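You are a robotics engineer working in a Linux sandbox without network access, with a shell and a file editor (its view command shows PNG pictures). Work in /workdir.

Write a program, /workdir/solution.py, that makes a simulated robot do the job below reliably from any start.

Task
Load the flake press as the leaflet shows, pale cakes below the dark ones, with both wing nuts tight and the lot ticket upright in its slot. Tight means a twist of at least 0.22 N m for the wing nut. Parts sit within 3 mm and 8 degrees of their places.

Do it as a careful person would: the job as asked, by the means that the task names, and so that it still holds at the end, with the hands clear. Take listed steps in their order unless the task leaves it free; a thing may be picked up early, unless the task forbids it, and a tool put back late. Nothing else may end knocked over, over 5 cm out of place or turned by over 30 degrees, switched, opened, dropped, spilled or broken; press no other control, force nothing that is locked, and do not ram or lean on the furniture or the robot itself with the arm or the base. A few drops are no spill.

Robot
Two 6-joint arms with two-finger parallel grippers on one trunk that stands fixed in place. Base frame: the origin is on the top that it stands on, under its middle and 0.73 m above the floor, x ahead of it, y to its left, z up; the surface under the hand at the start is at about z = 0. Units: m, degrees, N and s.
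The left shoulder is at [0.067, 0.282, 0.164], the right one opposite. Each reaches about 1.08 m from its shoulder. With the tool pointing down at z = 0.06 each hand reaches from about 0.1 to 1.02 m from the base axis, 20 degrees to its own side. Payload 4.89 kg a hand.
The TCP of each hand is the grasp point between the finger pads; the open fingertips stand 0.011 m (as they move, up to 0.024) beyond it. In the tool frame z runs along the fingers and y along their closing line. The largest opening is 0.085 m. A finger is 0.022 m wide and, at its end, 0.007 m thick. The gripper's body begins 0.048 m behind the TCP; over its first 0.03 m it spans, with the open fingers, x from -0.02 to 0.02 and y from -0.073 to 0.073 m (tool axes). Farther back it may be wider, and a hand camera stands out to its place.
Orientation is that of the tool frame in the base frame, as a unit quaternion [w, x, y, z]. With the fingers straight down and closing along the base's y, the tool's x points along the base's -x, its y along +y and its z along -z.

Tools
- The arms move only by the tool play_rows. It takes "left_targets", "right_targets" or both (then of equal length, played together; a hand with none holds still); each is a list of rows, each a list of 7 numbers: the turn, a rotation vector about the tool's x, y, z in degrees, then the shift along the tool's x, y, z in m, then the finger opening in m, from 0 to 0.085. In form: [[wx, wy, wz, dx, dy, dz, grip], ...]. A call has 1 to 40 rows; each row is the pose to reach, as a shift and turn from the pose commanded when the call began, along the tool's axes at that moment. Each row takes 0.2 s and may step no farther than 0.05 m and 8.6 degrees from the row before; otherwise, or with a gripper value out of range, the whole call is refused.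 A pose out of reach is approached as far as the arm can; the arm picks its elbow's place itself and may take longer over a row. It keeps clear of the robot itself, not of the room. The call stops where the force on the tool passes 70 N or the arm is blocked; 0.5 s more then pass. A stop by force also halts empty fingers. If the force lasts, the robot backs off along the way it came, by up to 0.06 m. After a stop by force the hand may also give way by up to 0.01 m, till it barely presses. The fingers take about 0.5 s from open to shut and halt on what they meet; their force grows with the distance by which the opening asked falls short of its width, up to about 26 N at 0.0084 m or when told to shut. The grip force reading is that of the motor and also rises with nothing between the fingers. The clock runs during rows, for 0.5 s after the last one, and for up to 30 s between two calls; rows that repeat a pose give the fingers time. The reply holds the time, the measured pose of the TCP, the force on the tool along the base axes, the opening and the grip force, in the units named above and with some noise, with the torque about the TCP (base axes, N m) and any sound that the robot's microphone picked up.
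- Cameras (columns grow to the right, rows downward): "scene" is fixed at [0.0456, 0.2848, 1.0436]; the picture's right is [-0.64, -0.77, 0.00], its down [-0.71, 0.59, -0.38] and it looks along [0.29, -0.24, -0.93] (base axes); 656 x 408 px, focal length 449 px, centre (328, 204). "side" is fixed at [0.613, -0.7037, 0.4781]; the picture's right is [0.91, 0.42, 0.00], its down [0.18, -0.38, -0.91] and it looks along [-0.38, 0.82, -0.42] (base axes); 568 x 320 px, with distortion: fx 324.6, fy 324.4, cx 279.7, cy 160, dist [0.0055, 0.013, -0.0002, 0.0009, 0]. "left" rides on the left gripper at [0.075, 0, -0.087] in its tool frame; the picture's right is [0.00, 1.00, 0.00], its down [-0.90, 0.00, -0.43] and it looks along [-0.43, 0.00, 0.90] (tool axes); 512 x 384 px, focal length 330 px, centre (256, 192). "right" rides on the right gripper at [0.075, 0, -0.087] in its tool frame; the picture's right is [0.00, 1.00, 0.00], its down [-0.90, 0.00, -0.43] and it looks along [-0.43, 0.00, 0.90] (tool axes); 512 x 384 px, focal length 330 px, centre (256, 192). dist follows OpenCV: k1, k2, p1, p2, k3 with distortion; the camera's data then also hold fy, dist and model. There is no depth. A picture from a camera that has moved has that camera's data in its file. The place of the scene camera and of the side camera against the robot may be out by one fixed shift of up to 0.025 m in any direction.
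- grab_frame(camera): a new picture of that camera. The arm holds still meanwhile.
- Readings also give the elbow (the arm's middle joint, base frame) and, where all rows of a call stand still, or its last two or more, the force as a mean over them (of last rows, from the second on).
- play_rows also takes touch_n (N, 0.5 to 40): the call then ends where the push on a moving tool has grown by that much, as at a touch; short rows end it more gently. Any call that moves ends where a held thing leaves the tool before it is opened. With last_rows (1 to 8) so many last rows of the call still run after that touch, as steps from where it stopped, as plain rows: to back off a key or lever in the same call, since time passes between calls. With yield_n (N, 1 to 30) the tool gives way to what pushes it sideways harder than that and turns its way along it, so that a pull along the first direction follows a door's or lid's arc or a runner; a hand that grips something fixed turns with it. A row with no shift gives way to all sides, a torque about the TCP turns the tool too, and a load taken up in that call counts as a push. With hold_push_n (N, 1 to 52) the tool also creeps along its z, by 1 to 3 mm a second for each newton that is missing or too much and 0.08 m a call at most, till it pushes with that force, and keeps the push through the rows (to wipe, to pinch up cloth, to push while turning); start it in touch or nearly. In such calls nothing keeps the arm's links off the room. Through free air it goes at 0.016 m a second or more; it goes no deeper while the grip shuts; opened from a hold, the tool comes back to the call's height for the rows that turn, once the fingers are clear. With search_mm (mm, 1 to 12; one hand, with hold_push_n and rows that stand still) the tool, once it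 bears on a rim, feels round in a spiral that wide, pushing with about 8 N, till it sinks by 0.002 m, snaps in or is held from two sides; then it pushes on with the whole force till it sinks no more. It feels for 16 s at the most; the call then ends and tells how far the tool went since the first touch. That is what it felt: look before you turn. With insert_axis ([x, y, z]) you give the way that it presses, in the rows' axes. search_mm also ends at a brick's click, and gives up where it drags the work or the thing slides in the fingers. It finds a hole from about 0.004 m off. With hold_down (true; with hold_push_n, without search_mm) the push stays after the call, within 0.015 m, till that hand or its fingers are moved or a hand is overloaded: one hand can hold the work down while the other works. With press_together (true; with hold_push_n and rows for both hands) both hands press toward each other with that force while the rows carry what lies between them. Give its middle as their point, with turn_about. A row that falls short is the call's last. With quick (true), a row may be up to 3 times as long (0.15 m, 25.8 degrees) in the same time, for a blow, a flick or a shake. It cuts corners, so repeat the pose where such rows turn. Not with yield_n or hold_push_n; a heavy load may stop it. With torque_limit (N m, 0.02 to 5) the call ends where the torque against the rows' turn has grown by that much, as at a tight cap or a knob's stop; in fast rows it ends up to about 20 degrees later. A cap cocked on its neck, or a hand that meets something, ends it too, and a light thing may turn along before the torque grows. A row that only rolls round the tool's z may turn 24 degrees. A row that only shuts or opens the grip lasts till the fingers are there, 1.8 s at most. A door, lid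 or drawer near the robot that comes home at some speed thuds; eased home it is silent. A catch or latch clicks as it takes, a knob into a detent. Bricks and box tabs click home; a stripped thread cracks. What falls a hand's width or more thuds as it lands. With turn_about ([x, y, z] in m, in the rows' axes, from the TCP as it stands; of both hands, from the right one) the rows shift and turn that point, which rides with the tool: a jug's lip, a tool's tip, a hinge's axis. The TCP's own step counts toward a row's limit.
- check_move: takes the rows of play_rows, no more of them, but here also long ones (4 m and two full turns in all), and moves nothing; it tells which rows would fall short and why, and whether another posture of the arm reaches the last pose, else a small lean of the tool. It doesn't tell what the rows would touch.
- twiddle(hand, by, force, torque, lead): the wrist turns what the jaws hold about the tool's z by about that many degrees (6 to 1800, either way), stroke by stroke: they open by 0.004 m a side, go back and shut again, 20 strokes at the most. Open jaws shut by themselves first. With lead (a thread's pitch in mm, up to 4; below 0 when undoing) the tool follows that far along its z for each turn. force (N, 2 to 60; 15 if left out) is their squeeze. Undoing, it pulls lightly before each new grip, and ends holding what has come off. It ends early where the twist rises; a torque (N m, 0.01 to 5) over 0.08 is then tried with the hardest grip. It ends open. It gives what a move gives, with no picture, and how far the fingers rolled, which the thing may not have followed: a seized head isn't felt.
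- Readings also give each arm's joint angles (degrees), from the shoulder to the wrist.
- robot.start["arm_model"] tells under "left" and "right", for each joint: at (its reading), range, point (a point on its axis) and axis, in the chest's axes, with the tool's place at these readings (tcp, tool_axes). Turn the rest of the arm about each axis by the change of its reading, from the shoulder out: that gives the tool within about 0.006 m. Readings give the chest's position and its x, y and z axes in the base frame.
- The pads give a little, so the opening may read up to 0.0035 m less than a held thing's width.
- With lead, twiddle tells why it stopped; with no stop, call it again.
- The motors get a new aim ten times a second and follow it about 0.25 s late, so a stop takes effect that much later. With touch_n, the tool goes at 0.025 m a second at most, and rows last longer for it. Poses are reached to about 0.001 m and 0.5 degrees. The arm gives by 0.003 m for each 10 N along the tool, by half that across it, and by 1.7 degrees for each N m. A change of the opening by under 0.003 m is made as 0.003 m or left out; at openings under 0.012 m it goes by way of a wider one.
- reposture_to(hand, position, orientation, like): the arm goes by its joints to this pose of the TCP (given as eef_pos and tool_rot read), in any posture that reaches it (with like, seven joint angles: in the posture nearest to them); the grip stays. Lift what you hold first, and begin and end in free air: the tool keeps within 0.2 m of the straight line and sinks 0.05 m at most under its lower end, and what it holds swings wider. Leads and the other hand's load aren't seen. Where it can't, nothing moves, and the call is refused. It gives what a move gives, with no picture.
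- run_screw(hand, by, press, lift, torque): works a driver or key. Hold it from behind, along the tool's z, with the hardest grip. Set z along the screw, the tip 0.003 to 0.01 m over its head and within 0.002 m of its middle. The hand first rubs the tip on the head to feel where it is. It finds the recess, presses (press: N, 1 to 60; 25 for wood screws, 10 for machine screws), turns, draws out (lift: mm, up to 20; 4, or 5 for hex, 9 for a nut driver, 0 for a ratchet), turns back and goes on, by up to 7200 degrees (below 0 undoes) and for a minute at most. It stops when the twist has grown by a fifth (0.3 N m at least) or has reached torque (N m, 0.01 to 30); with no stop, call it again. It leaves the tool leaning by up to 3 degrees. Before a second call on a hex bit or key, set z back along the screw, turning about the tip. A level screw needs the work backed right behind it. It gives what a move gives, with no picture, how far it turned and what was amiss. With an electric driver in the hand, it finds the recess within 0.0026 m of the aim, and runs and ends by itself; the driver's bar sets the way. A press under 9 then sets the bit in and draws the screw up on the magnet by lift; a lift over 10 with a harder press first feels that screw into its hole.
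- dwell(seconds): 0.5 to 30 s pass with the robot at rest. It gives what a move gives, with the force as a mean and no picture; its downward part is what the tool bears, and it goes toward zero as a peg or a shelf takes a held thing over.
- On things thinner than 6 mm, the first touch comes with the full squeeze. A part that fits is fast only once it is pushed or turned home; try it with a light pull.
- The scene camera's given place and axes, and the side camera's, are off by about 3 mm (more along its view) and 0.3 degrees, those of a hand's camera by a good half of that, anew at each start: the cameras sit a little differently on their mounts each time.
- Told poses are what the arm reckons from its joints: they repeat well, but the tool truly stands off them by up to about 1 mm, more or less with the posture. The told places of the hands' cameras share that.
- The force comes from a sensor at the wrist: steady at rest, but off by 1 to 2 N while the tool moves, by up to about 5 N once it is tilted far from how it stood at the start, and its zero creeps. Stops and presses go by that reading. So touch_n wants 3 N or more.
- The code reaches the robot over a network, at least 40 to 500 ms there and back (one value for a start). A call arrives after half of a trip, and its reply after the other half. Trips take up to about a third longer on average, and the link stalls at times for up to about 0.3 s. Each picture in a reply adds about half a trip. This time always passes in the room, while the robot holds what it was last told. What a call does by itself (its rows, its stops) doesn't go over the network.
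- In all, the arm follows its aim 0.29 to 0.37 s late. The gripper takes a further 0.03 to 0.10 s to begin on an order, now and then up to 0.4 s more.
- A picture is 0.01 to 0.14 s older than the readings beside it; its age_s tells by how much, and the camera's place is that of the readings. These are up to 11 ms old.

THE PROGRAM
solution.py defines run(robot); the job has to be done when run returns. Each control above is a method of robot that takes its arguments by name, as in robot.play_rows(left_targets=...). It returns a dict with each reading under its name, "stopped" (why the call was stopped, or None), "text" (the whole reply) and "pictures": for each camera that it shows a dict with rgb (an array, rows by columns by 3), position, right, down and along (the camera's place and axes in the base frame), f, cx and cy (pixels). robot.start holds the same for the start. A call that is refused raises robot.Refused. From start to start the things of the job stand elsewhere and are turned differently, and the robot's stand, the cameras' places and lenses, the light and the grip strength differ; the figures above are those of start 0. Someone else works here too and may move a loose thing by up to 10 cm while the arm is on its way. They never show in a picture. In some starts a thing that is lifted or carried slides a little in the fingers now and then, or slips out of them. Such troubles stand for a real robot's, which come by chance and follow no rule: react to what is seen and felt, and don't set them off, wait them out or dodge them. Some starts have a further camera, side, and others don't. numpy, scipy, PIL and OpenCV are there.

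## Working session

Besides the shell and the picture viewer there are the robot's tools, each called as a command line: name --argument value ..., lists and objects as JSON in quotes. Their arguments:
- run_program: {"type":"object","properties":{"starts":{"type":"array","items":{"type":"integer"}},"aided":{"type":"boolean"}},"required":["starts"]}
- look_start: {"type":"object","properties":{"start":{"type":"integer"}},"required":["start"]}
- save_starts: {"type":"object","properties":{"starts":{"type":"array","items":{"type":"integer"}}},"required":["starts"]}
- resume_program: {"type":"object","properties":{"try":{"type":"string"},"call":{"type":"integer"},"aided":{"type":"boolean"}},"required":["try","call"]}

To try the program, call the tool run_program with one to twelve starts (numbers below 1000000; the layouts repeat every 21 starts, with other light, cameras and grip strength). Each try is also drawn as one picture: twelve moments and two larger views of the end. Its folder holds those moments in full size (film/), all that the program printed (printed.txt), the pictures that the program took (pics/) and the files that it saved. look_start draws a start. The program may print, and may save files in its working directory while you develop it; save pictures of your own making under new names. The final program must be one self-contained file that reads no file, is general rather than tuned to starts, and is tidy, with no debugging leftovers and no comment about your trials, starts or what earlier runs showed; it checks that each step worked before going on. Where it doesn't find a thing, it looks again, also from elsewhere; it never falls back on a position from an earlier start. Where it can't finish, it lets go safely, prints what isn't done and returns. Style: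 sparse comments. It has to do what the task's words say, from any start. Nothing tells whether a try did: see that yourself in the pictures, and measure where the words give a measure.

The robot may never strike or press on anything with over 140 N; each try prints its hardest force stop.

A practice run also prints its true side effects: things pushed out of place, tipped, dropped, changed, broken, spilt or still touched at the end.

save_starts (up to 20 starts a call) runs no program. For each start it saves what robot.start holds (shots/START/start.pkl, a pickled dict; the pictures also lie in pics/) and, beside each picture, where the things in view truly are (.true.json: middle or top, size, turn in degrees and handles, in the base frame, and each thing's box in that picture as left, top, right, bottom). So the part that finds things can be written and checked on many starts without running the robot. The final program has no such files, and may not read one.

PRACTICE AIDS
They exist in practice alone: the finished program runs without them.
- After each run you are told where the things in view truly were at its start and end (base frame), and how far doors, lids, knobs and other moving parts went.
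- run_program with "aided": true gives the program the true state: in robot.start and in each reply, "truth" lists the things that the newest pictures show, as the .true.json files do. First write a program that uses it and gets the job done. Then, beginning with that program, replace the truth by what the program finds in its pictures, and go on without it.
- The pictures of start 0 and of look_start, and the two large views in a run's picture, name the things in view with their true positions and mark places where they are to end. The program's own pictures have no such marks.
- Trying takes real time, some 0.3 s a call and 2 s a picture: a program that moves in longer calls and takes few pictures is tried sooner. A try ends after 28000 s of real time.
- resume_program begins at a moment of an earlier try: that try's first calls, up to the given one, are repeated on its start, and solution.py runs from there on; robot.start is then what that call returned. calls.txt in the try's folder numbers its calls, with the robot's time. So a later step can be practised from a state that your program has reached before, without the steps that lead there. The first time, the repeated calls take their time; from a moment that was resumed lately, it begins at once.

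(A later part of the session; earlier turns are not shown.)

run_program --starts '[500000,500001,500002,500003,500004,500005,500006,500007,500008,500009,500010]'

```text
start 500000: the program ran to its end; ended at 1506 s after 816 calls; force stops 0; side effects: none; picture: runs/054_start500000/film.png
truly, at the start (base frame, m): press bed middle [0.273, -0.006, 0.065], turned -160.0 degrees; pale leaf cake middle [0.202, 0.296, 0.019], turned -34.0 degrees; dark leaf cake middle [0.315, 0.3, 0.019], turned -95.0 degrees; parting plate middle [0.319, -0.183, 0.023], turned -93.0 degrees; follower block middle [0.397, 0.3, 0.025], turned -90.0 degrees; die spring middle [0.427, 0.127, 0.024], turned -127.0 degrees; pale leaf cake middle [0.203, 0.135, 0.019], turned -67.0 degrees; dark leaf cake middle [0.285, 0.21, 0.019], turned 88.0 degrees; parting plate middle [0.314, -0.268, 0.023], turned -93.0 degrees; follower block middle [0.393, 0.187, 0.025], turned -67.0 degrees; die spring middle [0.333, 0.153, 0.024], turned -31.0 degrees; yoke bar middle [0.403, -0.253, 0.017], turned -93.0 degrees; lot ticket middle [0.314, -0.333, 0.036], turned 177.0 degrees; wing nut middle [0.24, -0.184, 0.022], turned 87.0 degrees; wing nut middle [0.229, -0.26, 0.022], turned 73.0 degrees; flake press leaflet middle [0.584, -0.028, 0.133], turned -87.0 degrees
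truly, at the end (base frame, m): press bed middle [0.273, -0.006, 0.065], turned -160.0 degrees; pale leaf cake middle [0.24, -0.018, 0.026], turned 19.0 degrees; dark leaf cake middle [0.308, 0.005, 0.047], turned -71.0 degrees; parting plate middle [0.24, -0.018, 0.036], turned -70.0 degrees; follower block middle [0.307, 0.006, 0.069], turned -71.0 degrees; die spring middle [0.189, -0.036, 0.107], turned -163.0 degrees; pale leaf cake middle [0.307, 0.006, 0.026], turned -161.0 degrees; dark leaf cake middle [0.24, -0.018, 0.047], turned 110.0 degrees; parting plate middle [0.307, 0.006, 0.036], turned -161.0 degrees; follower block middle [0.24, -0.018, 0.069], turned -70.0 degrees; die spring middle [0.357, 0.022, 0.108], turned -49.0 degrees; yoke bar middle [0.273, -0.006, 0.089], turned -161.0 degrees; lot ticket middle [0.261, 0.029, 0.043], turned -160.0 degrees; wing nut middle [0.357, 0.023, 0.132], turned -152.0 degrees; wing nut middle [0.19, -0.036, 0.131], turned 10.0 degrees; filter flannel middle [0.425, -0.503, 0.02], its own corners [[0.413, -0.508, 0.001], [0.348, -0.59, 0.01], [0.378, -0.591, 0.041], [0.547, -0.441, 0.001]], 26% lying open
The press is loaded.

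start 500001: the program ran to its end; ended at 1393 s after 792 calls; force stops 0; side effects: none; picture: runs/054_start500001/film.png
truly, at the start (base frame, m): press bed middle [0.281, 0.114, 0.065], turned -1.0 degrees; pale leaf cake middle [0.217, 0.391, 0.019], turned 51.0 degrees; dark leaf cake middle [0.322, 0.411, 0.019], turned -41.0 degrees; parting plate middle [0.303, -0.091, 0.023], turned -88.0 degrees; follower block middle [0.408, 0.296, 0.025], turned 67.0 degrees; die spring middle [0.256, 0.212, 0.024], turned -175.0 degrees; pale leaf cake middle [0.214, 0.282, 0.019], turned 138.0 degrees; dark leaf cake middle [0.322, 0.325, 0.019], turned -59.0 degrees; parting plate middle [0.306, -0.176, 0.023], turned -88.0 degrees; follower block middle [0.412, 0.211, 0.025], turned 0.0 degrees; die spring middle [0.303, 0.216, 0.024], turned 82.0 degrees; yoke bar middle [0.394, -0.152, 0.017], turned -88.0 degrees; lot ticket middle [0.312, -0.241, 0.036], turned -178.0 degrees; wing nut middle [0.198, -0.101, 0.022], turned -97.0 degrees; wing nut middle [0.217, -0.162, 0.022], turned -161.0 degrees; flake press leaflet middle [0.586, 0.041, 0.133], turned -95.0 degrees
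truly, at the end (base frame, m): press bed middle [0.281, 0.113, 0.065], turned -1.0 degrees; pale leaf cake middle [0.246, 0.113, 0.026], turned 89.0 degrees; dark leaf cake middle [0.317, 0.113, 0.047], turned -91.0 degrees; parting plate middle [0.245, 0.114, 0.036], turned -91.0 degrees; follower block middle [0.318, 0.113, 0.069], turned 89.0 degrees; die spring middle [0.37, 0.113, 0.108], turned 166.0 degrees; pale leaf cake middle [0.317, 0.112, 0.026], turned 89.0 degrees; dark leaf cake middle [0.245, 0.114, 0.047], turned -91.0 degrees; parting plate middle [0.316, 0.114, 0.036], turned 179.0 degrees; follower block middle [0.245, 0.114, 0.069], turned -1.0 degrees; die spring middle [0.192, 0.115, 0.108], turned 54.0 degrees; yoke bar middle [0.28, 0.114, 0.089], turned 179.0 degrees; lot ticket middle [0.281, 0.075, 0.043], turned 179.0 degrees; wing nut middle [0.37, 0.112, 0.131], turned 10.0 degrees; wing nut middle [0.192, 0.114, 0.131], turned -54.0 degrees; filter flannel middle [0.425, -0.403, 0.02], its own corners [[0.413, -0.408, 0.001], [0.348, -0.49, 0.01], [0.378, -0.491, 0.041], [0.548, -0.341, 0.001]], 26% lying open
The press is loaded.

start 500002: the program ran to its end; ended at 1474 s after 769 calls; force stops 0; side effects: none; picture: runs/054_start500002/film.png
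truly, at the start (base frame, m): press bed middle [0.329, -0.012, 0.065], turned -19.0 degrees; pale leaf cake middle [0.197, 0.302, 0.018], turned -132.0 degrees; dark leaf cake middle [0.3, 0.314, 0.019], turned 0.0 degrees; parting plate middle [0.32, -0.183, 0.023], turned -94.0 degrees; follower block middle [0.397, 0.3, 0.025], turned -90.0 degrees; die spring middle [0.249, 0.158, 0.024], turned 68.0 degrees; pale leaf cake middle [0.204, 0.219, 0.019], turned -18.0 degrees; dark leaf cake middle [0.315, 0.215, 0.019], turned -85.0 degrees; parting plate middle [0.314, -0.267, 0.023], turned -94.0 degrees; follower block middle [0.397, 0.215, 0.025], turned -90.0 degrees; die spring middle [0.333, 0.131, 0.024], turned 67.0 degrees; yoke bar middle [0.403, -0.254, 0.017], turned -94.0 degrees; lot ticket middle [0.312, -0.332, 0.036], turned 176.0 degrees; wing nut middle [0.264, -0.137, 0.022], turned 127.0 degrees; wing nut middle [0.222, -0.203, 0.022], turned -150.0 degrees; flake press leaflet middle [0.587, 0.066, 0.133], turned -91.0 degrees
truly, at the end (base frame, m): press bed middle [0.329, -0.013, 0.065], turned -19.0 degrees; pale leaf cake middle [0.296, -0.001, 0.026], turned -109.0 degrees; dark leaf cake middle [0.364, -0.025, 0.047], turned -19.0 degrees; parting plate middle [0.295, 0.0, 0.036], turned -109.0 degrees; follower block middle [0.364, -0.025, 0.069], turned -109.0 degrees; die spring middle [0.414, -0.042, 0.108], turned 66.0 degrees; pale leaf cake middle [0.364, -0.024, 0.026], turned -109.0 degrees; dark leaf cake middle [0.295, -0.001, 0.047], turned -109.0 degrees; parting plate middle [0.364, -0.025, 0.036], turned 160.0 degrees; follower block middle [0.295, -0.001, 0.069], turned -109.0 degrees; die spring middle [0.245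, 0.017, 0.108], turned 39.0 degrees; yoke bar middle [0.33, -0.012, 0.089], turned 161.0 degrees; lot ticket middle [0.317, -0.049, 0.043], turned 161.0 degrees; wing nut middle [0.413, -0.042, 0.131], turned -17.0 degrees; wing nut middle [0.245, 0.016, 0.131], turned -63.0 degrees; filter flannel middle [0.425, -0.503, 0.02], its own corners [[0.413, -0.508, 0.001], [0.348, -0.59, 0.01], [0.378, -0.591, 0.041], [0.547, -0.441, 0.001]], 26% lying open
The press is loaded.

start 500003: the program ran to its end; ended at 1707 s after 1014 calls; force stops 0; side effects: none; picture: runs/054_start500003/film.png
truly, at the start (base frame, m): press bed middle [0.315, -0.015, 0.065], turned -90.0 degrees; pale leaf cake middle [0.238, 0.324, 0.019], turned -29.0 degrees; dark leaf cake middle [0.315, 0.3, 0.019], turned -95.0 degrees; parting plate middle [0.312, -0.185, 0.023], turned -90.0 degrees; follower block middle [0.397, 0.3, 0.025], turned -90.0 degrees; die spring middle [0.224, 0.088, 0.009], turned -180.0 degrees; pale leaf cake middle [0.233, 0.215, 0.019], turned -85.0 degrees; dark leaf cake middle [0.315, 0.215, 0.019], turned -85.0 degrees; parting plate middle [0.312, -0.27, 0.023], turned -90.0 degrees; follower block middle [0.439, 0.213, 0.023], turned -33.0 degrees; die spring middle [0.365, 0.137, 0.024], turned 90.0 degrees; yoke bar middle [0.42, -0.18, 0.017], turned -87.0 degrees; lot ticket middle [0.315, -0.335, 0.036], turned 180.0 degrees; wing nut middle [0.235, -0.219, 0.022], turned 135.0 degrees; wing nut middle [0.217, -0.318, 0.022], turned -172.0 degrees; flake press leaflet middle [0.612, -0.025, 0.133], turned -91.0 degrees
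truly, at the end (base frame, m): press bed middle [0.314, -0.015, 0.065], turned -90.0 degrees; pale leaf cake middle [0.313, 0.021, 0.026], turned -90.0 degrees; dark leaf cake middle [0.313, -0.051, 0.047], turned 180.0 degrees; parting plate middle [0.313, -0.051, 0.036], turned 0.0 degrees; follower block middle [0.314, -0.051, 0.069], turned 180.0 degrees; die spring middle [0.312, -0.104, 0.108], turned 10.0 degrees; pale leaf cake middle [0.313, -0.051, 0.026], turned 0.0 degrees; dark leaf cake middle [0.314, 0.022, 0.047], turned 180.0 degrees; parting plate middle [0.314, 0.021, 0.036], turned -90.0 degrees; follower block middle [0.313, 0.021, 0.069], turned -90.0 degrees; die spring middle [0.314, 0.074, 0.108], turned 61.0 degrees; yoke bar middle [0.313, -0.015, 0.089], turned -91.0 degrees; lot ticket middle [0.276, -0.014, 0.043], turned 90.0 degrees; wing nut middle [0.314, 0.074, 0.131], turned -94.0 degrees; wing nut middle [0.313, -0.104, 0.131], turned 175.0 degrees; filter flannel middle [0.425, -0.503, 0.02], its own corners [[0.413, -0.508, 0.001], [0.348, -0.59, 0.01], [0.378, -0.591, 0.041], [0.547, -0.441, 0.001]], 26% lying open
Setback: the pale cake has been moved.
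Setback: the lot ticket has slipped out of the fingers.
The press is loaded.

start 500004: the program ran to its end; ended at 1438 s after 810 calls; force stops 0; side effects: none; picture: runs/054_start500004/film.png
truly, at the start (base frame, m): press bed middle [0.322, 0.049, 0.065], turned 22.0 degrees; pale leaf cake middle [0.216, 0.341, 0.019], turned -41.0 degrees; dark leaf cake middle [0.32, 0.385, 0.019], turned -178.0 degrees; parting plate middle [0.307, -0.135, 0.023], turned -88.0 degrees; follower block middle [0.398, 0.353, 0.025], turned -90.0 degrees; die spring middle [0.317, 0.218, 0.024], turned -97.0 degrees; pale leaf cake middle [0.246, 0.262, 0.019], turned -11.0 degrees; dark leaf cake middle [0.316, 0.268, 0.019], turned -85.0 degrees; parting plate middle [0.31, -0.22, 0.023], turned -88.0 degrees; follower block middle [0.398, 0.268, 0.025], turned -90.0 degrees; die spring middle [0.398, 0.211, 0.024], turned 34.0 degrees; yoke bar middle [0.397, -0.198, 0.017], turned -88.0 degrees; lot ticket middle [0.315, -0.285, 0.036], turned -178.0 degrees; wing nut middle [0.231, -0.165, 0.022], turned -112.0 degrees; wing nut middle [0.255, -0.227, 0.022], turned -110.0 degrees; flake press leaflet middle [0.604, 0.139, 0.133], turned -93.0 degrees
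truly, at the end (base frame, m): press bed middle [0.322, 0.05, 0.065], turned 22.0 degrees; pale leaf cake middle [0.355, 0.063, 0.026], turned -158.0 degrees; dark leaf cake middle [0.355, 0.064, 0.047], turned 112.0 degrees; parting plate middle [0.289, 0.037, 0.036], turned -68.0 degrees; follower block middle [0.355, 0.064, 0.069], turned -68.0 degrees; die spring middle [0.403, 0.084, 0.108], turned -105.0 degrees; pale leaf cake middle [0.289, 0.036, 0.026], turned 22.0 degrees; dark leaf cake middle [0.288, 0.036, 0.047], turned -68.0 degrees; parting plate middle [0.354, 0.064, 0.036], turned -158.0 degrees; follower block middle [0.287, 0.037, 0.069], turned 22.0 degrees; die spring middle [0.238, 0.017, 0.108], turned -1.0 degrees; yoke bar middle [0.321, 0.05, 0.089], turned -158.0 degrees; lot ticket middle [0.336, 0.015, 0.043], turned -158.0 degrees; wing nut middle [0.404, 0.083, 0.131], turned -11.0 degrees; wing nut middle [0.239, 0.016, 0.131], turned -31.0 degrees; filter flannel middle [0.425, -0.453, 0.02], its own corners [[0.413, -0.458, 0.001], [0.348, -0.54, 0.01], [0.378, -0.541, 0.041], [0.548, -0.391, 0.001]], 26% lying open
Setback: the dark cake has been moved.
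The press is loaded.

start 500005: the program ran to its end; ended at 1655 s after 874 calls; force stops 0; side effects: none; picture: runs/054_start500005/film.png
truly, at the start (base frame, m): press bed middle [0.351, 0.095, 0.065], turned 30.0 degrees; pale leaf cake middle [0.204, 0.388, 0.019], turned 48.0 degrees; dark leaf cake middle [0.284, 0.415, 0.019], turned 90.0 degrees; parting plate middle [0.308, -0.083, 0.023], turned -83.0 degrees; follower block middle [0.397, 0.4, 0.025], turned -90.0 degrees; die spring middle [0.4, 0.227, 0.024], turned 89.0 degrees; pale leaf cake middle [0.194, 0.244, 0.017], turned 23.0 degrees; dark leaf cake middle [0.315, 0.315, 0.019], turned -85.0 degrees; parting plate middle [0.318, -0.168, 0.023], turned -83.0 degrees; follower block middle [0.397, 0.315, 0.025], turned -90.0 degrees; die spring middle [0.316, 0.246, 0.024], turned 44.0 degrees; yoke bar middle [0.403, -0.137, 0.017], turned -83.0 degrees; lot ticket middle [0.329, -0.232, 0.036], turned -173.0 degrees; wing nut middle [0.215, -0.127, 0.022], turned -38.0 degrees; wing nut middle [0.243, -0.241, 0.022], turned -142.0 degrees; flake press leaflet middle [0.617, 0.046, 0.133], turned -90.0 degrees
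truly, at the end (base frame, m): press bed middle [0.351, 0.094, 0.065], turned 30.0 degrees; pale leaf cake middle [0.32, 0.076, 0.026], turned 120.0 degrees; dark leaf cake middle [0.383, 0.113, 0.047], turned 120.0 degrees; parting plate middle [0.321, 0.076, 0.036], turned -60.0 degrees; follower block middle [0.382, 0.111, 0.069], turned -60.0 degrees; die spring middle [0.275, 0.05, 0.108], turned 58.0 degrees; pale leaf cake middle [0.383, 0.112, 0.026], turned -150.0 degrees; dark leaf cake middle [0.32, 0.077, 0.047], turned -60.0 degrees; parting plate middle [0.383, 0.112, 0.036], turned -150.0 degrees; follower block middle [0.321, 0.076, 0.069], turned -60.0 degrees; die spring middle [0.43, 0.138, 0.108], turned 42.0 degrees; yoke bar middle [0.353, 0.094, 0.089], turned -150.0 degrees; lot ticket middle [0.37, 0.061, 0.043], turned -150.0 degrees; wing nut middle [0.274, 0.05, 0.131], turned 68.0 degrees; wing nut middle [0.429, 0.138, 0.131], turned -8.0 degrees; filter flannel middle [0.425, -0.403, 0.02], its own corners [[0.413, -0.408, 0.001], [0.348, -0.49, 0.01], [0.378, -0.491, 0.041], [0.547, -0.341, 0.001]], 26% lying open
Setback: the follower block has slipped out of the fingers.
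The press is loaded.

start 500006: the program ran to its end; ended at 1669 s after 925 calls; force stops 0; side effects: none; picture: runs/054_start500006/film.png
truly, at the start (base frame, m): press bed middle [0.294, -0.014, 0.065], turned 168.0 degrees; pale leaf cake middle [0.208, 0.338, 0.019], turned 96.0 degrees; dark leaf cake middle [0.315, 0.302, 0.019], turned -100.0 degrees; parting plate middle [0.308, -0.193, 0.023], turned -86.0 degrees; follower block middle [0.388, 0.198, 0.025], turned 168.0 degrees; die spring middle [0.288, 0.162, 0.024], turned 128.0 degrees; pale leaf cake middle [0.232, 0.262, 0.019], turned -105.0 degrees; dark leaf cake middle [0.308, 0.217, 0.019], turned -90.0 degrees; parting plate middle [0.314, -0.278, 0.023], turned -86.0 degrees; follower block middle [0.427, 0.1, 0.021], turned 77.0 degrees; die spring middle [0.201, 0.145, 0.024], turned 51.0 degrees; yoke bar middle [0.4, -0.252, 0.017], turned -86.0 degrees; lot ticket middle [0.322, -0.343, 0.036], turned -176.0 degrees; wing nut middle [0.239, -0.24, 0.022], turned -104.0 degrees; wing nut middle [0.253, -0.342, 0.022], turned 146.0 degrees; flake press leaflet middle [0.581, -0.06, 0.133], turned -88.0 degrees
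truly, at the end (base frame, m): press bed middle [0.295, -0.015, 0.065], turned 167.0 degrees; pale leaf cake middle [0.26, -0.006, 0.026], turned -103.0 degrees; dark leaf cake middle [0.33, -0.022, 0.047], turned -103.0 degrees; parting plate middle [0.259, -0.006, 0.036], turned -103.0 degrees; follower block middle [0.26, -0.006, 0.069], turned 167.0 degrees; die spring middle [0.382, -0.034, 0.108], turned 114.0 degrees; pale leaf cake middle [0.331, -0.022, 0.026], turned 77.0 degrees; dark leaf cake middle [0.26, -0.007, 0.047], turned -103.0 degrees; parting plate middle [0.331, -0.022, 0.036], turned -13.0 degrees; follower block middle [0.331, -0.023, 0.069], turned 77.0 degrees; die spring middle [0.208, 0.006, 0.108], turned 33.0 degrees; yoke bar middle [0.295, -0.014, 0.089], turned 167.0 degrees; lot ticket middle [0.303, 0.022, 0.043], turned 168.0 degrees; wing nut middle [0.208, 0.005, 0.131], turned 3.0 degrees; wing nut middle [0.382, -0.034, 0.131], turned 74.0 degrees; filter flannel middle [0.425, -0.503, 0.02], its own corners [[0.413, -0.508, 0.001], [0.348, -0.59, 0.01], [0.378, -0.591, 0.041], [0.547, -0.441, 0.001]], 26% lying open
Setback: the wing nut has been moved.
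Setback: the fingers missed the wing nut.
The press is loaded.

start 500007: the program ran to its end; ended at 1479 s after 887 calls; force stops 0; side effects: none; picture: runs/054_start500007/film.png
truly, at the start (base frame, m): press bed middle [0.319, 0.088, 0.065], turned 3.0 degrees; pale leaf cake middle [0.223, 0.422, 0.019], turned -90.0 degrees; dark leaf cake middle [0.301, 0.452, 0.019], turned -8.0 degrees; parting plate middle [0.314, -0.037, 0.023], turned -94.0 degrees; follower block middle [0.397, 0.45, 0.025], turned -90.0 degrees; die spring middle [0.272, 0.265, 0.024], turned 178.0 degrees; pale leaf cake middle [0.195, 0.313, 0.018], turned 137.0 degrees; dark leaf cake middle [0.315, 0.365, 0.019], turned -85.0 degrees; parting plate middle [0.308, -0.121, 0.023], turned -94.0 degrees; follower block middle [0.428, 0.314, 0.025], turned -41.0 degrees; die spring middle [0.365, 0.287, 0.024], turned 90.0 degrees; yoke bar middle [0.404, -0.117, 0.017], turned -72.0 degrees; lot ticket middle [0.306, -0.186, 0.036], turned 176.0 degrees; wing nut middle [0.231, -0.131, 0.022], turned 124.0 degrees; wing nut middle [0.213, -0.184, 0.022], turned -47.0 degrees; flake press leaflet middle [0.612, 0.111, 0.133], turned -90.0 degrees
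truly, at the end (base frame, m): press bed middle [0.32, 0.089, 0.065], turned 3.0 degrees; pale leaf cake middle [0.355, 0.091, 0.026], turned -177.0 degrees; dark leaf cake middle [0.284, 0.087, 0.047], turned 3.0 degrees; parting plate middle [0.284, 0.088, 0.036], turned -87.0 degrees; follower block middle [0.356, 0.091, 0.069], turned -87.0 degrees; die spring middle [0.231, 0.085, 0.108], turned 147.0 degrees; pale leaf cake middle [0.284, 0.087, 0.026], turned -87.0 degrees; dark leaf cake middle [0.355, 0.091, 0.047], turned -87.0 degrees; parting plate middle [0.355, 0.091, 0.036], turned -177.0 degrees; follower block middle [0.284, 0.087, 0.069], turned -87.0 degrees; die spring middle [0.409, 0.094, 0.108], turned 59.0 degrees; yoke bar middle [0.32, 0.089, 0.089], turned -177.0 degrees; lot ticket middle [0.321, 0.051, 0.043], turned -177.0 degrees; wing nut middle [0.231, 0.084, 0.131], turned 109.0 degrees; wing nut middle [0.408, 0.093, 0.131], turned -166.0 degrees; filter flannel middle [0.425, -0.353, 0.02], its own corners [[0.413, -0.358, 0.001], [0.348, -0.44, 0.01], [0.378, -0.441, 0.041], [0.548, -0.291, 0.001]], 26% lying open
Setback: the yoke bar has slipped out of the fingers.
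The press is loaded.

start 500008: the program ran to its end; ended at 1502 s after 854 calls; force stops 0; side effects: none; picture: runs/054_start500008/film.png
truly, at the start (base frame, m): press bed middle [0.315, -0.015, 0.065], turned -90.0 degrees; pale leaf cake middle [0.209, 0.293, 0.019], turned 145.0 degrees; dark leaf cake middle [0.315, 0.3, 0.019], turned -95.0 degrees; parting plate middle [0.317, -0.192, 0.023], turned -91.0 degrees; follower block middle [0.409, 0.319, 0.025], turned -179.0 degrees; die spring middle [0.454, 0.133, 0.009], turned -89.0 degrees; pale leaf cake middle [0.233, 0.215, 0.019], turned -85.0 degrees; dark leaf cake middle [0.315, 0.215, 0.019], turned -85.0 degrees; parting plate middle [0.316, -0.277, 0.023], turned -91.0 degrees; follower block middle [0.385, 0.192, 0.025], turned -165.0 degrees; die spring middle [0.218, 0.148, 0.024], turned 145.0 degrees; yoke bar middle [0.404, -0.258, 0.017], turned -91.0 degrees; lot ticket middle [0.318, -0.342, 0.036], turned 179.0 degrees; wing nut middle [0.213, -0.202, 0.022], turned 11.0 degrees; wing nut middle [0.225, -0.275, 0.022], turned -137.0 degrees; flake press leaflet middle [0.579, 0.102, 0.133], turned -89.0 degrees
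truly, at the end (base frame, m): press bed middle [0.315, -0.015, 0.065], turned -90.0 degrees; pale leaf cake middle [0.315, -0.052, 0.026], turned -90.0 degrees; dark leaf cake middle [0.316, -0.051, 0.047], turned -180.0 degrees; parting plate middle [0.316, -0.052, 0.036], turned 0.0 degrees; follower block middle [0.315, -0.052, 0.069], turned 90.0 degrees; die spring middle [0.316, 0.073, 0.108], turned -81.0 degrees; pale leaf cake middle [0.315, 0.02, 0.026], turned -180.0 degrees; dark leaf cake middle [0.316, 0.021, 0.047], turned -180.0 degrees; parting plate middle [0.315, 0.021, 0.036], turned -90.0 degrees; follower block middle [0.316, 0.021, 0.069], turned 90.0 degrees; die spring middle [0.315, -0.105, 0.108], turned 135.0 degrees; yoke bar middle [0.316, -0.016, 0.089], turned -90.0 degrees; lot ticket middle [0.277, -0.016, 0.043], turned -90.0 degrees; wing nut middle [0.315, 0.074, 0.131], turned 111.0 degrees; wing nut middle [0.315, -0.104, 0.131], turned -7.0 degrees; filter flannel middle [0.425, -0.503, 0.02], its own corners [[0.413, -0.508, 0.001], [0.348, -0.59, 0.01], [0.378, -0.591, 0.041], [0.547, -0.441, 0.001]], 26% lying open
Setback: the pale cake has slipped out of the fingers.
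The press is loaded.

start 500009: the program ran to its end; ended at 1346 s after 793 calls; force stops 0; side effects: none; picture: runs/054_start500009/film.png
truly, at the start (base frame, m): press bed middle [0.355, -0.043, 0.065], turned 17.0 degrees; pale leaf cake middle [0.233, 0.3, 0.019], turned -95.0 degrees; dark leaf cake middle [0.202, 0.113, 0.019], turned -77.0 degrees; parting plate middle [0.312, -0.185, 0.023], turned -90.0 degrees; follower block middle [0.397, 0.3, 0.025], turned -90.0 degrees; die spring middle [0.292, 0.128, 0.024], turned -77.0 degrees; pale leaf cake middle [0.233, 0.215, 0.019], turned -85.0 degrees; dark leaf cake middle [0.309, 0.307, 0.019], turned 66.0 degrees; parting plate middle [0.312, -0.27, 0.023], turned -90.0 degrees; follower block middle [0.414, 0.221, 0.025], turned -167.0 degrees; die spring middle [0.367, 0.155, 0.024], turned 57.0 degrees; yoke bar middle [0.412, -0.286, 0.017], turned -99.0 degrees; lot ticket middle [0.315, -0.335, 0.036], turned -180.0 degrees; wing nut middle [0.233, -0.19, 0.022], turned 90.0 degrees; wing nut middle [0.251, -0.282, 0.022], turned -38.0 degrees; flake press leaflet middle [0.608, 0.013, 0.133], turned -92.0 degrees
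truly, at the end (base frame, m): press bed middle [0.354, -0.043, 0.065], turned 17.0 degrees; pale leaf cake middle [0.32, -0.053, 0.026], turned -73.0 degrees; dark leaf cake middle [0.32, -0.053, 0.047], turned 16.0 degrees; parting plate middle [0.32, -0.053, 0.036], turned -73.0 degrees; follower block middle [0.388, -0.033, 0.069], turned -74.0 degrees; die spring middle [0.438, -0.016, 0.108], turned -89.0 degrees; pale leaf cake middle [0.388, -0.033, 0.026], turned 107.0 degrees; dark leaf cake middle [0.388, -0.033, 0.047], turned 107.0 degrees; parting plate middle [0.388, -0.032, 0.036], turned -163.0 degrees; follower block middle [0.32, -0.052, 0.069], turned -163.0 degrees; die spring middle [0.268, -0.068, 0.108], turned 26.0 degrees; yoke bar middle [0.354, -0.042, 0.089], turned -164.0 degrees; lot ticket middle [0.365, -0.078, 0.043], turned -163.0 degrees; wing nut middle [0.269, -0.068, 0.131], turned 95.0 degrees; wing nut middle [0.439, -0.017, 0.131], turned -6.0 degrees; filter flannel middle [0.425, -0.503, 0.02], its own corners [[0.413, -0.508, 0.001], [0.348, -0.59, 0.01], [0.378, -0.591, 0.041], [0.548, -0.441, 0.001]], 26% lying open
The press is loaded.

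start 500010: the program ran to its end; ended at 1827 s after 967 calls; force stops 0; side effects: none; picture: runs/054_start500010/film.png
truly, at the start (base frame, m): press bed middle [0.279, 0.089, 0.065], turned -25.0 degrees; pale leaf cake middle [0.233, 0.4, 0.019], turned -95.0 degrees; dark leaf cake middle [0.315, 0.4, 0.019], turned -95.0 degrees; parting plate middle [0.312, -0.085, 0.023], turned -90.0 degrees; follower block middle [0.412, 0.4, 0.025], turned 1.0 degrees; die spring middle [0.236, 0.253, 0.024], turned 7.0 degrees; pale leaf cake middle [0.196, 0.327, 0.018], turned 27.0 degrees; dark leaf cake middle [0.315, 0.315, 0.019], turned -85.0 degrees; parting plate middle [0.312, -0.17, 0.023], turned -90.0 degrees; follower block middle [0.419, 0.24, 0.025], turned 105.0 degrees; die spring middle [0.32, 0.222, 0.024], turned -129.0 degrees; yoke bar middle [0.422, -0.193, 0.017], turned 109.0 degrees; lot ticket middle [0.315, -0.235, 0.036], turned 180.0 degrees; wing nut middle [0.233, -0.09, 0.022], turned 90.0 degrees; wing nut middle [0.177, -0.186, 0.007], turned 88.0 degrees; flake press leaflet middle [0.587, 0.046, 0.133], turned -91.0 degrees
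truly, at the end (base frame, m): press bed middle [0.279, 0.087, 0.065], turned -25.0 degrees; pale leaf cake middle [0.246, 0.101, 0.026], turned -115.0 degrees; dark leaf cake middle [0.312, 0.073, 0.047], turned -115.0 degrees; parting plate middle [0.247, 0.102, 0.036], turned -115.0 degrees; follower block middle [0.311, 0.072, 0.069], turned -25.0 degrees; die spring middle [0.359, 0.05, 0.108], turned -16.0 degrees; pale leaf cake middle [0.312, 0.072, 0.026], turned -25.0 degrees; dark leaf cake middle [0.246, 0.102, 0.047], turned -115.0 degrees; parting plate middle [0.312, 0.073, 0.036], turned 155.0 degrees; follower block middle [0.245, 0.102, 0.069], turned 65.0 degrees; die spring middle [0.198, 0.125, 0.108], turned -155.0 degrees; yoke bar middle [0.278, 0.087, 0.089], turned 155.0 degrees; lot ticket middle [0.263, 0.054, 0.043], turned 155.0 degrees; wing nut middle [0.36, 0.05, 0.131], turned -161.0 degrees; wing nut middle [0.198, 0.124, 0.131], turned 105.0 degrees; filter flannel middle [0.425, -0.403, 0.02], its own corners [[0.413, -0.408, 0.001], [0.348, -0.49, 0.01], [0.378, -0.491, 0.041], [0.547, -0.341, 0.001]], 26% lying open
Setback: the lot ticket has slipped out of the fingers.
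The press is loaded.
```

```bash
cd /workdir; cmp solution.py /tmp/final_v2.py && echo same; ls runs | tail -15; ls runs/054_start500000; cat runs/054_start500000/printed.txt
```

```text
same
053_start4214
053_start4216
053_start4217
053_start4218
054_start500000
054_start500001
054_start500002
054_start500003
054_start500004
054_start500005
054_start500006
054_start500007
054_start500008
054_start500009
054_start500010
calls.txt
film
film.png
pics
printed.txt
solution.py
The press is loaded.
```

View /workdir/runs/054_start500000/film.png

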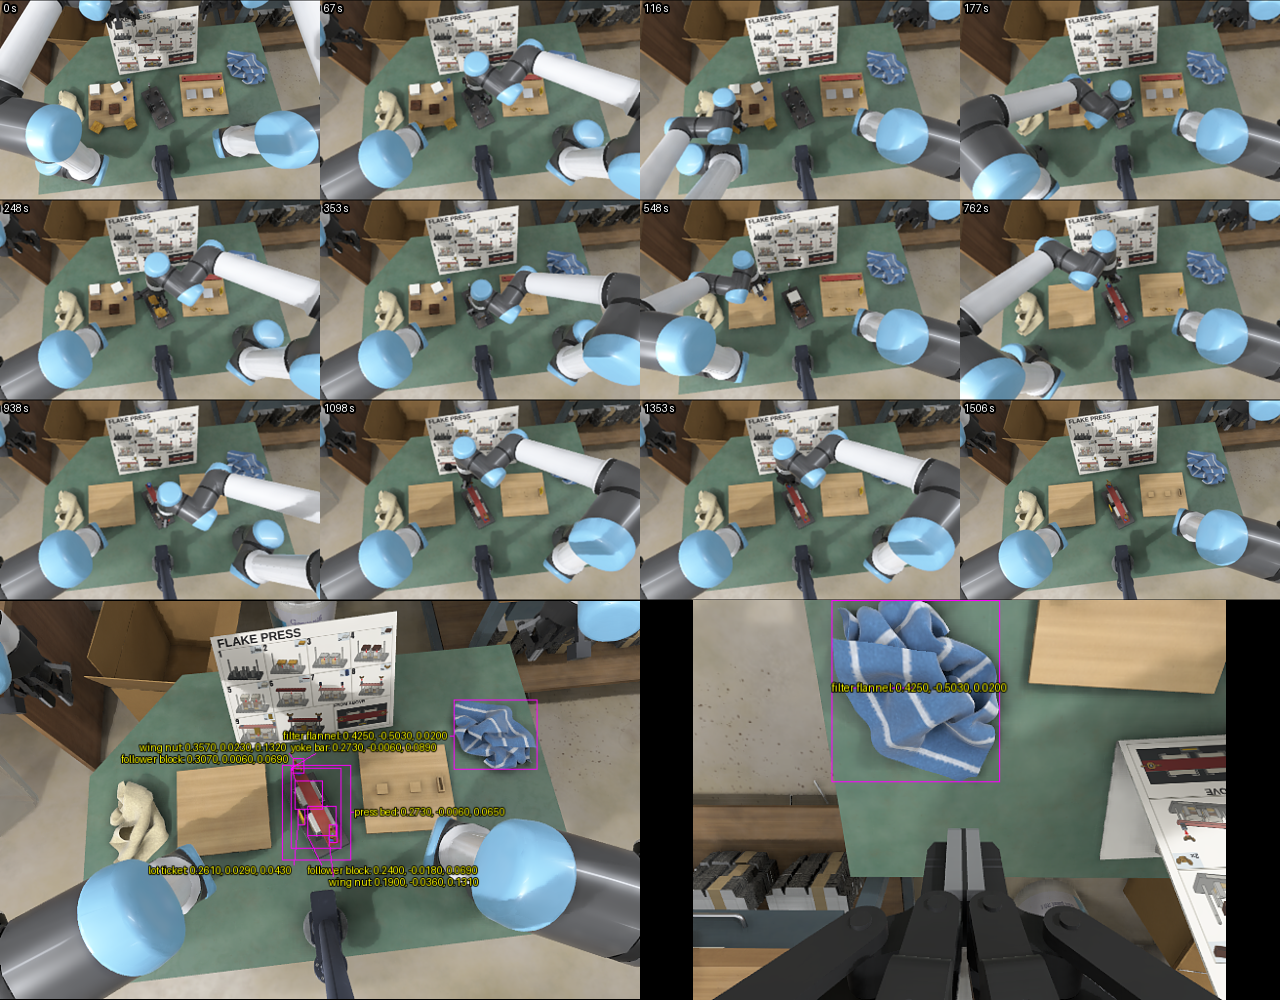

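```bash
cd /workdir; wc -l runs/054_start500000/calls.txt; grep -n -i -E "twiddle|torque" runs/054_start500000/calls.txt | cut -c1-260 | head -60
```

```text
816 runs/054_start500000/calls.txt
```

```bash
cd /workdir; grep -n "def " solution.py | sed -n 1,200p | cut -c1-110 | tail -70
```

```text
823:def scrutinise(part, views, others, floor):
825:    def refit(T):
828:    def merit(seen):
844:def blobs(view, mask):
857:def cloth(view):
865:def find_parts(views, kinds, known, floor, sure):
889:def on_bench(point):
893:def overlap(part, other):
897:def stand_under(part):
925:    def __init__(self, groups, boards):
930:    def floor(self, points):
935:def seat(kind, end):
944:def stances(kind):
951:def closing_lines(part):
962:def grasps(hand, part, ground, failed):
1004:def fitting(hand, load, width, press, ends, obstacles, bound=np.inf):
1030:def spare_in_press(kind):
1034:def hover_height(goal, kind):
1041:    def __init__(self, bare, obstacles):
1051:    def cells(points):
1054:    def brushes(self, T, gap):
1059:    def spots(self, hand, part):
1078:def stagings(hand, load, width, was_up, spots, ground, bound=np.inf):
1105:def drags(hand, part, ground):
1110:    def worth(step):
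1114:    def leeway(step):
1128:def best_grasp(part, options, finish):
1154:    def __init__(self, robot):
1167:    def assembly(self):
1170:    def besides(self, part=None):
1173:    def open_ends(self, kind):
1176:    def obstacles(self, skip=None):
1186:    def travel(self, hand, goal, then=()):
1192:    def take_over(self, hand):
1197:    def survey(self, wide):
1222:    def spot_press(self, views):
1232:    def locate_press(self, hand):
1246:    def shows_seated(self, views, kind, end):
1252:    def check_seats(self, views):
1260:    def press_in_place(self, view):
1266:    def inspect(self, hand, part):
1287:    def failures_at(self, part):
1290:    def grasp_for(self, hand, part, kind):
1306:    def choose(self, kind):
1319:    def hands_for(self, part):
1322:    def drag(self, part):
1339:    def level(self, hand, part, grasp):
1347:    def fetch(self, kind):
1385:    def check_hold(self, hand):
1389:    def measure_hold(self, hand, view):
1397:        def moved(slide, tilt):
1400:        def sought(guess):
1403:        def rated(guesses):
1422:    def deliver(self, hand, kind):
1438:    def place_for(self, hand):
1451:    def set_down(self, hand):
1466:    def lower(self, hand, T, push, beyond=0.003):
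1473:    def insert(self, hand, plan):
1505:    def tap_home(self, hand):
1520:    def run_down(self, hand, end):
1546:    def tighten(self, hand, end, target, most):
1576:    def tighten_both(self):
1594:    def next_step(self):
1598:    def advance(self, step):
1608:    def get_clear(self):
1617:    def attempt(self, action, *arguments):
1627:    def work(self):
1640:    def withdraw(self):
1647:    def undone(self):
1652:def run(robot):
```

```bash
cd /workdir; sed -n 1466,1656p solution.py; sed -n 560,816p runs/054_start500000/calls.txt | cut -c1-170 | awk 'NR%6==0' | head -50
```

```text
    def lower(self, hand, T, push, beyond=0.003):
        """Bring the load down to its first touch, the last bit slowly; how far above this tool pose it stopped."""
        if hand.move(shift(z=0.003) @ T, 0.004, touch_n=push):
            hand.move(shift(z=-beyond) @ T, MM, touch_n=3)
        self.check_hold(hand)
        return hand.T[2, 3] - T[2, 3]

    def insert(self, hand, plan):
        kind = hand.load.kind
        goal = shift(z=RUN_DOWN / 360 * PITCH * (kind == 'wing nut')) @ plan.goal
        T = goal @ inv(hand.load.T)
        rim = (STUD_TOP if kind in STACK[4:] else SLOT_TOP if kind == 'lot ticket' else GUIDE_TOP) * MM - Part(kind, goal).foot
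        home = np.clip(rim - 0.003, 0.0015, 0.012)  # a part that has slid in the fingers lands early
        beyond = 0.003 * (kind not in LOWEST_TIPS)
        hand.move(shift(z=hand.aim[2, 3] - T[2, 3]) @ T)
        above = self.lower(hand, T, 5 if kind in ('wing nut', 'lot ticket') else 8, beyond)
        for _ in range(1 if kind == 'wing nut' else 2):
            if above < min(home, 0.003):
                break
            if above > rim - 0.003 or kind in STACK[4:] and above > home:  # a stud's thread ends in a step
                hand.play([hand.aim] * 2, hold_push_n=8, search_mm=4)
            T[:2, 3] = hand.T[:2, 3]
            above = self.lower(hand, T, 12, beyond)
        if above >= home and kind != 'wing nut':
            raise Setback(f'the {kind} does not go home')
        if kind == 'wing nut':
            self.run_down(hand, plan.end)
        hand.release(0.008)
        if kind == 'lot ticket':
            self.tap_home(hand)
        stance = right_way_up(Part(kind, inv(self.press.T) @ plan.goal)).T
        stance[:3, 3] = seat(kind, plan.end)[:3, 3]
        hand.move(shift(z=0.185 - hand.aim[2, 3]) @ hand.aim, 0.02)
        if kind != 'wing nut':
            views = self.locate_press(hand) if kind == 'lot ticket' else [hand.look()]
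            if not self.shows_seated(views, kind, plan.end):
                raise Setback(f'the {kind} does not show in its place')
        self.seated[kind, plan.end] = stance

    def tap_home(self, hand):
        """The ticket falls the last bit and can wedge askew in its slot; the shut fingertips free it."""
        along, inward, _ = self.press.T[:3, :3].T
        hand.move(shift(z=0.02) @ hand.aim)
        hand.set_grip(0)
        tips = carry(hand.aim, hand_corners(0)[:2])[..., 2].min()
        low = pose((TICKET_TOP * MM - tips) * Z - 0.003 * inward) @ hand.aim
        for slant in (0, 1, -1):
            hand.move(pose(0.012 * (Z + slant * along)) @ low)
            hand.move(low, 0.002, touch_n=3)
            if hand.T[2, 3] < low[2, 3] + MM:
                break

    # the wing nuts

    def run_down(self, hand, end):
        """Start the nut on its thread and turn it down to just above its spring."""
        home = self.press.T @ seat('wing nut', end)
        axis = shift(*(inv(hand.T) @ home)[:2, 3])
        start = hand.roll_left
        for _ in range(2):
            angles = np.arange(8, max(9, min(153, hand.roll_left - 8)), 8)
            hand.play([hand.aim @ axis @ turn(Z, a) @ inv(axis) for a in angles], hold_push_n=5, torque_limit=0.3)
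        self.check_hold(hand)
        on_thread, done = hand.aim, start - hand.roll_left
        hand.move(shift(z=0.007) @ on_thread, MM, touch_n=4)
        if hand.T[2, 3] > on_thread[2, 3] + 0.003:
            raise Setback('the wing nut did not take the thread')
        hand.move(on_thread)
        hand.release(0.032)
        height = (THREAD - done) / 360 * PITCH + 0.017
        hand.move(pointing(home[:3, 3] + height * Z, heading(hand.aim[:3, 1]) - 90))
        while done < RUN_DOWN - 5:
            hand.take_new_hold(180)
            stroke = min(180, RUN_DOWN - done, hand.roll_left)
            done += stroke
            if not hand.roll(stroke, stroke / 360 * PITCH, torque_limit=0.2):
                break
        hand.set_grip(0.05)
        self.nut_holds[end] = inv(self.press.T) @ hand.aim

    def tighten(self, hand, end, target, most):
        """Turn a nut on until it takes this twist: whether it did, and how far the hand turned for it."""
        T = self.press.T @ self.nut_holds[end] @ turn(Z, -15)
        if hand.posture(T)[1] < -20 or hand.posture(T)[0] < 0:
            T = T @ turn(Z, -180)
        hand.set_grip(0.05)
        self.travel(hand, shift(z=0.04) @ T, [T])
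        if not self.press_in_place(hand.look()):
            self.located_by = None
            raise Setback('the press has moved')
        hand.move(T, 0.004, touch_n=5)
        if apart(hand.T, T) > 0.003:
            raise Setback('the fingers met something on their way to the wing nut')
        hand.set_grip(0.05)
        zero = hand.torque[2]
        hand.set_grip(0)
        if hand.gap < 0.014:
            raise Setback('the fingers missed the wing nut')
        peak = travel = 0
        while peak < target and travel < most:
            if hand.roll_left < 12:
                hand.take_new_hold(190)
            step = 4 if travel < 32 or peak > SNUG else 10
            hand.roll(step, step / 360 * PITCH, pace=5)
            peak, travel = max(peak, hand.torque[2] - zero), travel + step
        hand.set_grip(0.05)
        self.nut_holds[end] = inv(self.press.T) @ hand.aim
        hand.move(shift(z=0.04) @ hand.aim)
        return peak >= target, travel

    def tighten_both(self):
        """Snug one nut, then take turns until one is found still tight after the other was tightened."""
        hand = self.active
        if self.located_by is not hand:
            self.locate_press(hand)
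        first, last = self.nut_holds
        self.tighten(hand, last, SNUG, 200)
        other_tight = False
        for end in (first, last) * 3:
            tight, travel = self.tighten(hand, end, TIGHT, 500)
            if tight and other_tight and travel <= 40:
                self.tight, self.located_by = True, None
                return
            other_tight = tight
        raise Setback('a wing nut does not come tight')

    # the whole

    def next_step(self):
        kind = next((kind for kind in ENDS if self.open_ends(kind)), None)
        return 'tightening' if kind in ('lot ticket', None) and not self.tight else kind

    def advance(self, step):
        holder = next((hand for hand in self.hands if hand.load), None)
        if holder:
            self.take_over(holder)
            self.deliver(holder, step)
        elif step == 'tightening':
            self.tighten_both()
        else:
            self.fetch(step)

    def get_clear(self):
        hand = self.active
        if hand.lost_load:
            hand.load = None
        if not hand.load and hand.aim[2, 3] < 0.17:
            hand.set_grip(max(hand.grip, hand.gap + 0.008))
            hand.move(hand.aim @ shift(z=-0.04))
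        hand.move(shift(z=max(0.01, 0.19 - hand.aim[2, 3])) @ hand.aim, 0.02)

    def attempt(self, action, *arguments):
        try:
            action(*arguments)
        except self.troubles as trouble:
            print(f'Setback: {trouble}.')
            with contextlib.suppress(*self.troubles):
                self.get_clear()
            return False
        return True

    def work(self):
        for hand in self.hands:
            hand.move(hand.home)
        setbacks, moves, surveyed, best = 0, 0, False, 0
        while (step := self.next_step()) and setbacks < MOST_SETBACKS and moves < MOST_MOVES:
            if surveyed:
                surveyed = self.attempt(self.advance, step)
            else:
                surveyed = self.attempt(self.survey, setbacks > 1)
            setbacks, moves = setbacks + (not surveyed), moves + 1
            if len(self.seated) + self.tight > best:
                setbacks, moves, best = 0, 0, len(self.seated) + self.tight

    def withdraw(self):
        for hand in self.hands:
            for _ in range(3):
                if hand.load:
                    self.attempt(self.set_down, hand)
        self.attempt(self.travel, self.active, self.active.home)

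    def undone(self):
        missing = [f'{len(self.open_ends(kind))} x {kind} not in place' for kind in ENDS if self.open_ends(kind)]
        return missing + ['wing nuts not tight'] * (not self.tight)


def run(robot):
    job = Job(robot)
    job.work()
    job.withdraw()
    print('Not done: ' + ', '.join(job.undone()) if job.undone() else 'The press is loaded.')
565 1040.0 s play_rows
571 1052.3 s play_rows
577 1066.3 s play_rows
583 1080.3 s play_rows
589 1094.7 s play_rows
595 1109.1 s play_rows
601 1123.5 s play_rows
607 1138.5 s play_rows
613 1150.3 s play_rows
619 1163.0 s play_rows
625 1172.0 s play_rows
631 1181.7 s play_rows
637 1192.1 s play_rows
643 1202.5 s play_rows
649 1212.1 s play_rows
655 1221.2 s play_rows
661 1230.4 s play_rows
667 1240.4 s play_rows
673 1250.8 s play_rows
679 1263.1 s play_rows
685 1273.4 s play_rows
691 1283.9 s play_rows
697 1294.1 s play_rows
703 1305.9 s play_rows
709 1316.3 s play_rows
715 1327.9 s play_rows
721 1338.7 s play_rows
727 1347.9 s play_rows
733 1358.1 s play_rows
739 1368.8 s play_rows
745 1378.2 s play_rows
751 1387.4 s play_rows
757 1398.7 s play_rows
763 1408.7 s play_rows
769 1420.8 s play_rows
775 1429.2 s check_move
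781 1440.0 s check_move
787 1450.1 s play_rows
793 1459.1 s play_rows
799 1475.4 s play_rows
805 1486.4 s play_rows
811 1495.4 s grab_frame
```

```bash
cd /workdir/dev; cat build.sh; ./build.sh; wc -l ../solution.py; grep -n "log(" ../solution.py | grep -i -E "tight|peak|torque" | head; grep -n -E "^(PITCH|TIGHT|SNUG|RUN_DOWN|THREAD)|PITCH.*=|TIGHT.*=" ../solution.py | head
```

```text
#!/bin/bash
cd /workdir/dev
if [ "$1" = final ]; then
  cat a_geom.py b_hand.py c_see.py c_find.py d_plan.py e_job.py | grep -v -E '^\s*log\(|# dev$' > ../solution.py
else
  cat a_geom.py b_hand.py c_see.py c_find.py d_plan.py e_job.py z_debug.py > ../solution.py
fi
python3 -m py_compile ../solution.py && wc -l ../solution.py
1779 ../solution.py
1779 ../solution.py
1565:        log('  run down', done, hand.T, hand.torque)
1596:        log('  tighten', end, travel, twists, hand.gap)
1147:PITCH = 0.00125
1148:THREAD, RUN_DOWN = 2230, 1980  # degrees from a stud's top to the nut's seat, and how many of them run free
1149:SNUG, TIGHT = 0.15, 0.36
1492:        goal = shift(z=RUN_DOWN / 360 * PITCH * (kind == 'wing nut')) @ plan.goal
1563:            if not hand.roll(stroke, stroke / 360 * PITCH, torque_limit=0.2):
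1593:            hand.roll(step, step / 360 * PITCH, pace=5)
```

run_program --starts '[500000]'

```text
start 500000: the program ran to its end; ended at 1455 s after 779 calls; force stops 0; side effects: none; picture: runs/055_start500000/film.png
truly, at the start (base frame, m): press bed middle [0.273, -0.006, 0.065], turned -160.0 degrees; pale leaf cake middle [0.202, 0.296, 0.019], turned -34.0 degrees; dark leaf cake middle [0.315, 0.3, 0.019], turned -95.0 degrees; parting plate middle [0.319, -0.183, 0.023], turned -93.0 degrees; follower block middle [0.397, 0.3, 0.025], turned -90.0 degrees; die spring middle [0.427, 0.127, 0.024], turned -127.0 degrees; pale leaf cake middle [0.203, 0.135, 0.019], turned -67.0 degrees; dark leaf cake middle [0.285, 0.21, 0.019], turned 88.0 degrees; parting plate middle [0.314, -0.268, 0.023], turned -93.0 degrees; follower block middle [0.393, 0.187, 0.025], turned -67.0 degrees; die spring middle [0.333, 0.153, 0.024], turned -31.0 degrees; yoke bar middle [0.403, -0.253, 0.017], turned -93.0 degrees; lot ticket middle [0.314, -0.333, 0.036], turned 177.0 degrees; wing nut middle [0.24, -0.184, 0.022], turned 87.0 degrees; wing nut middle [0.229, -0.26, 0.022], turned 73.0 degrees; flake press leaflet middle [0.584, -0.028, 0.133], turned -87.0 degrees
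truly, at the end (base frame, m): press bed middle [0.274, -0.007, 0.065], turned -160.0 degrees; pale leaf cake middle [0.241, -0.018, 0.026], turned 20.0 degrees; dark leaf cake middle [0.308, 0.006, 0.047], turned -71.0 degrees; parting plate middle [0.241, -0.019, 0.036], turned -70.0 degrees; follower block middle [0.309, 0.005, 0.069], turned -70.0 degrees; die spring middle [0.19, -0.037, 0.107], turned -157.0 degrees; pale leaf cake middle [0.308, 0.005, 0.026], turned -161.0 degrees; dark leaf cake middle [0.241, -0.018, 0.047], turned 110.0 degrees; parting plate middle [0.308, 0.006, 0.036], turned -160.0 degrees; follower block middle [0.24, -0.019, 0.069], turned -70.0 degrees; die spring middle [0.358, 0.023, 0.108], turned -53.0 degrees; yoke bar middle [0.274, -0.007, 0.089], turned -160.0 degrees; lot ticket middle [0.261, 0.029, 0.043], turned -160.0 degrees; wing nut middle [0.358, 0.023, 0.131], turned -171.0 degrees; wing nut middle [0.19, -0.037, 0.131], turned 82.0 degrees; filter flannel middle [0.425, -0.503, 0.02], its own corners [[0.413, -0.508, 0.001], [0.348, -0.59, 0.01], [0.378, -0.591, 0.041], [0.547, -0.441, 0.001]], 26% lying open
[779] The press is loaded.
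```

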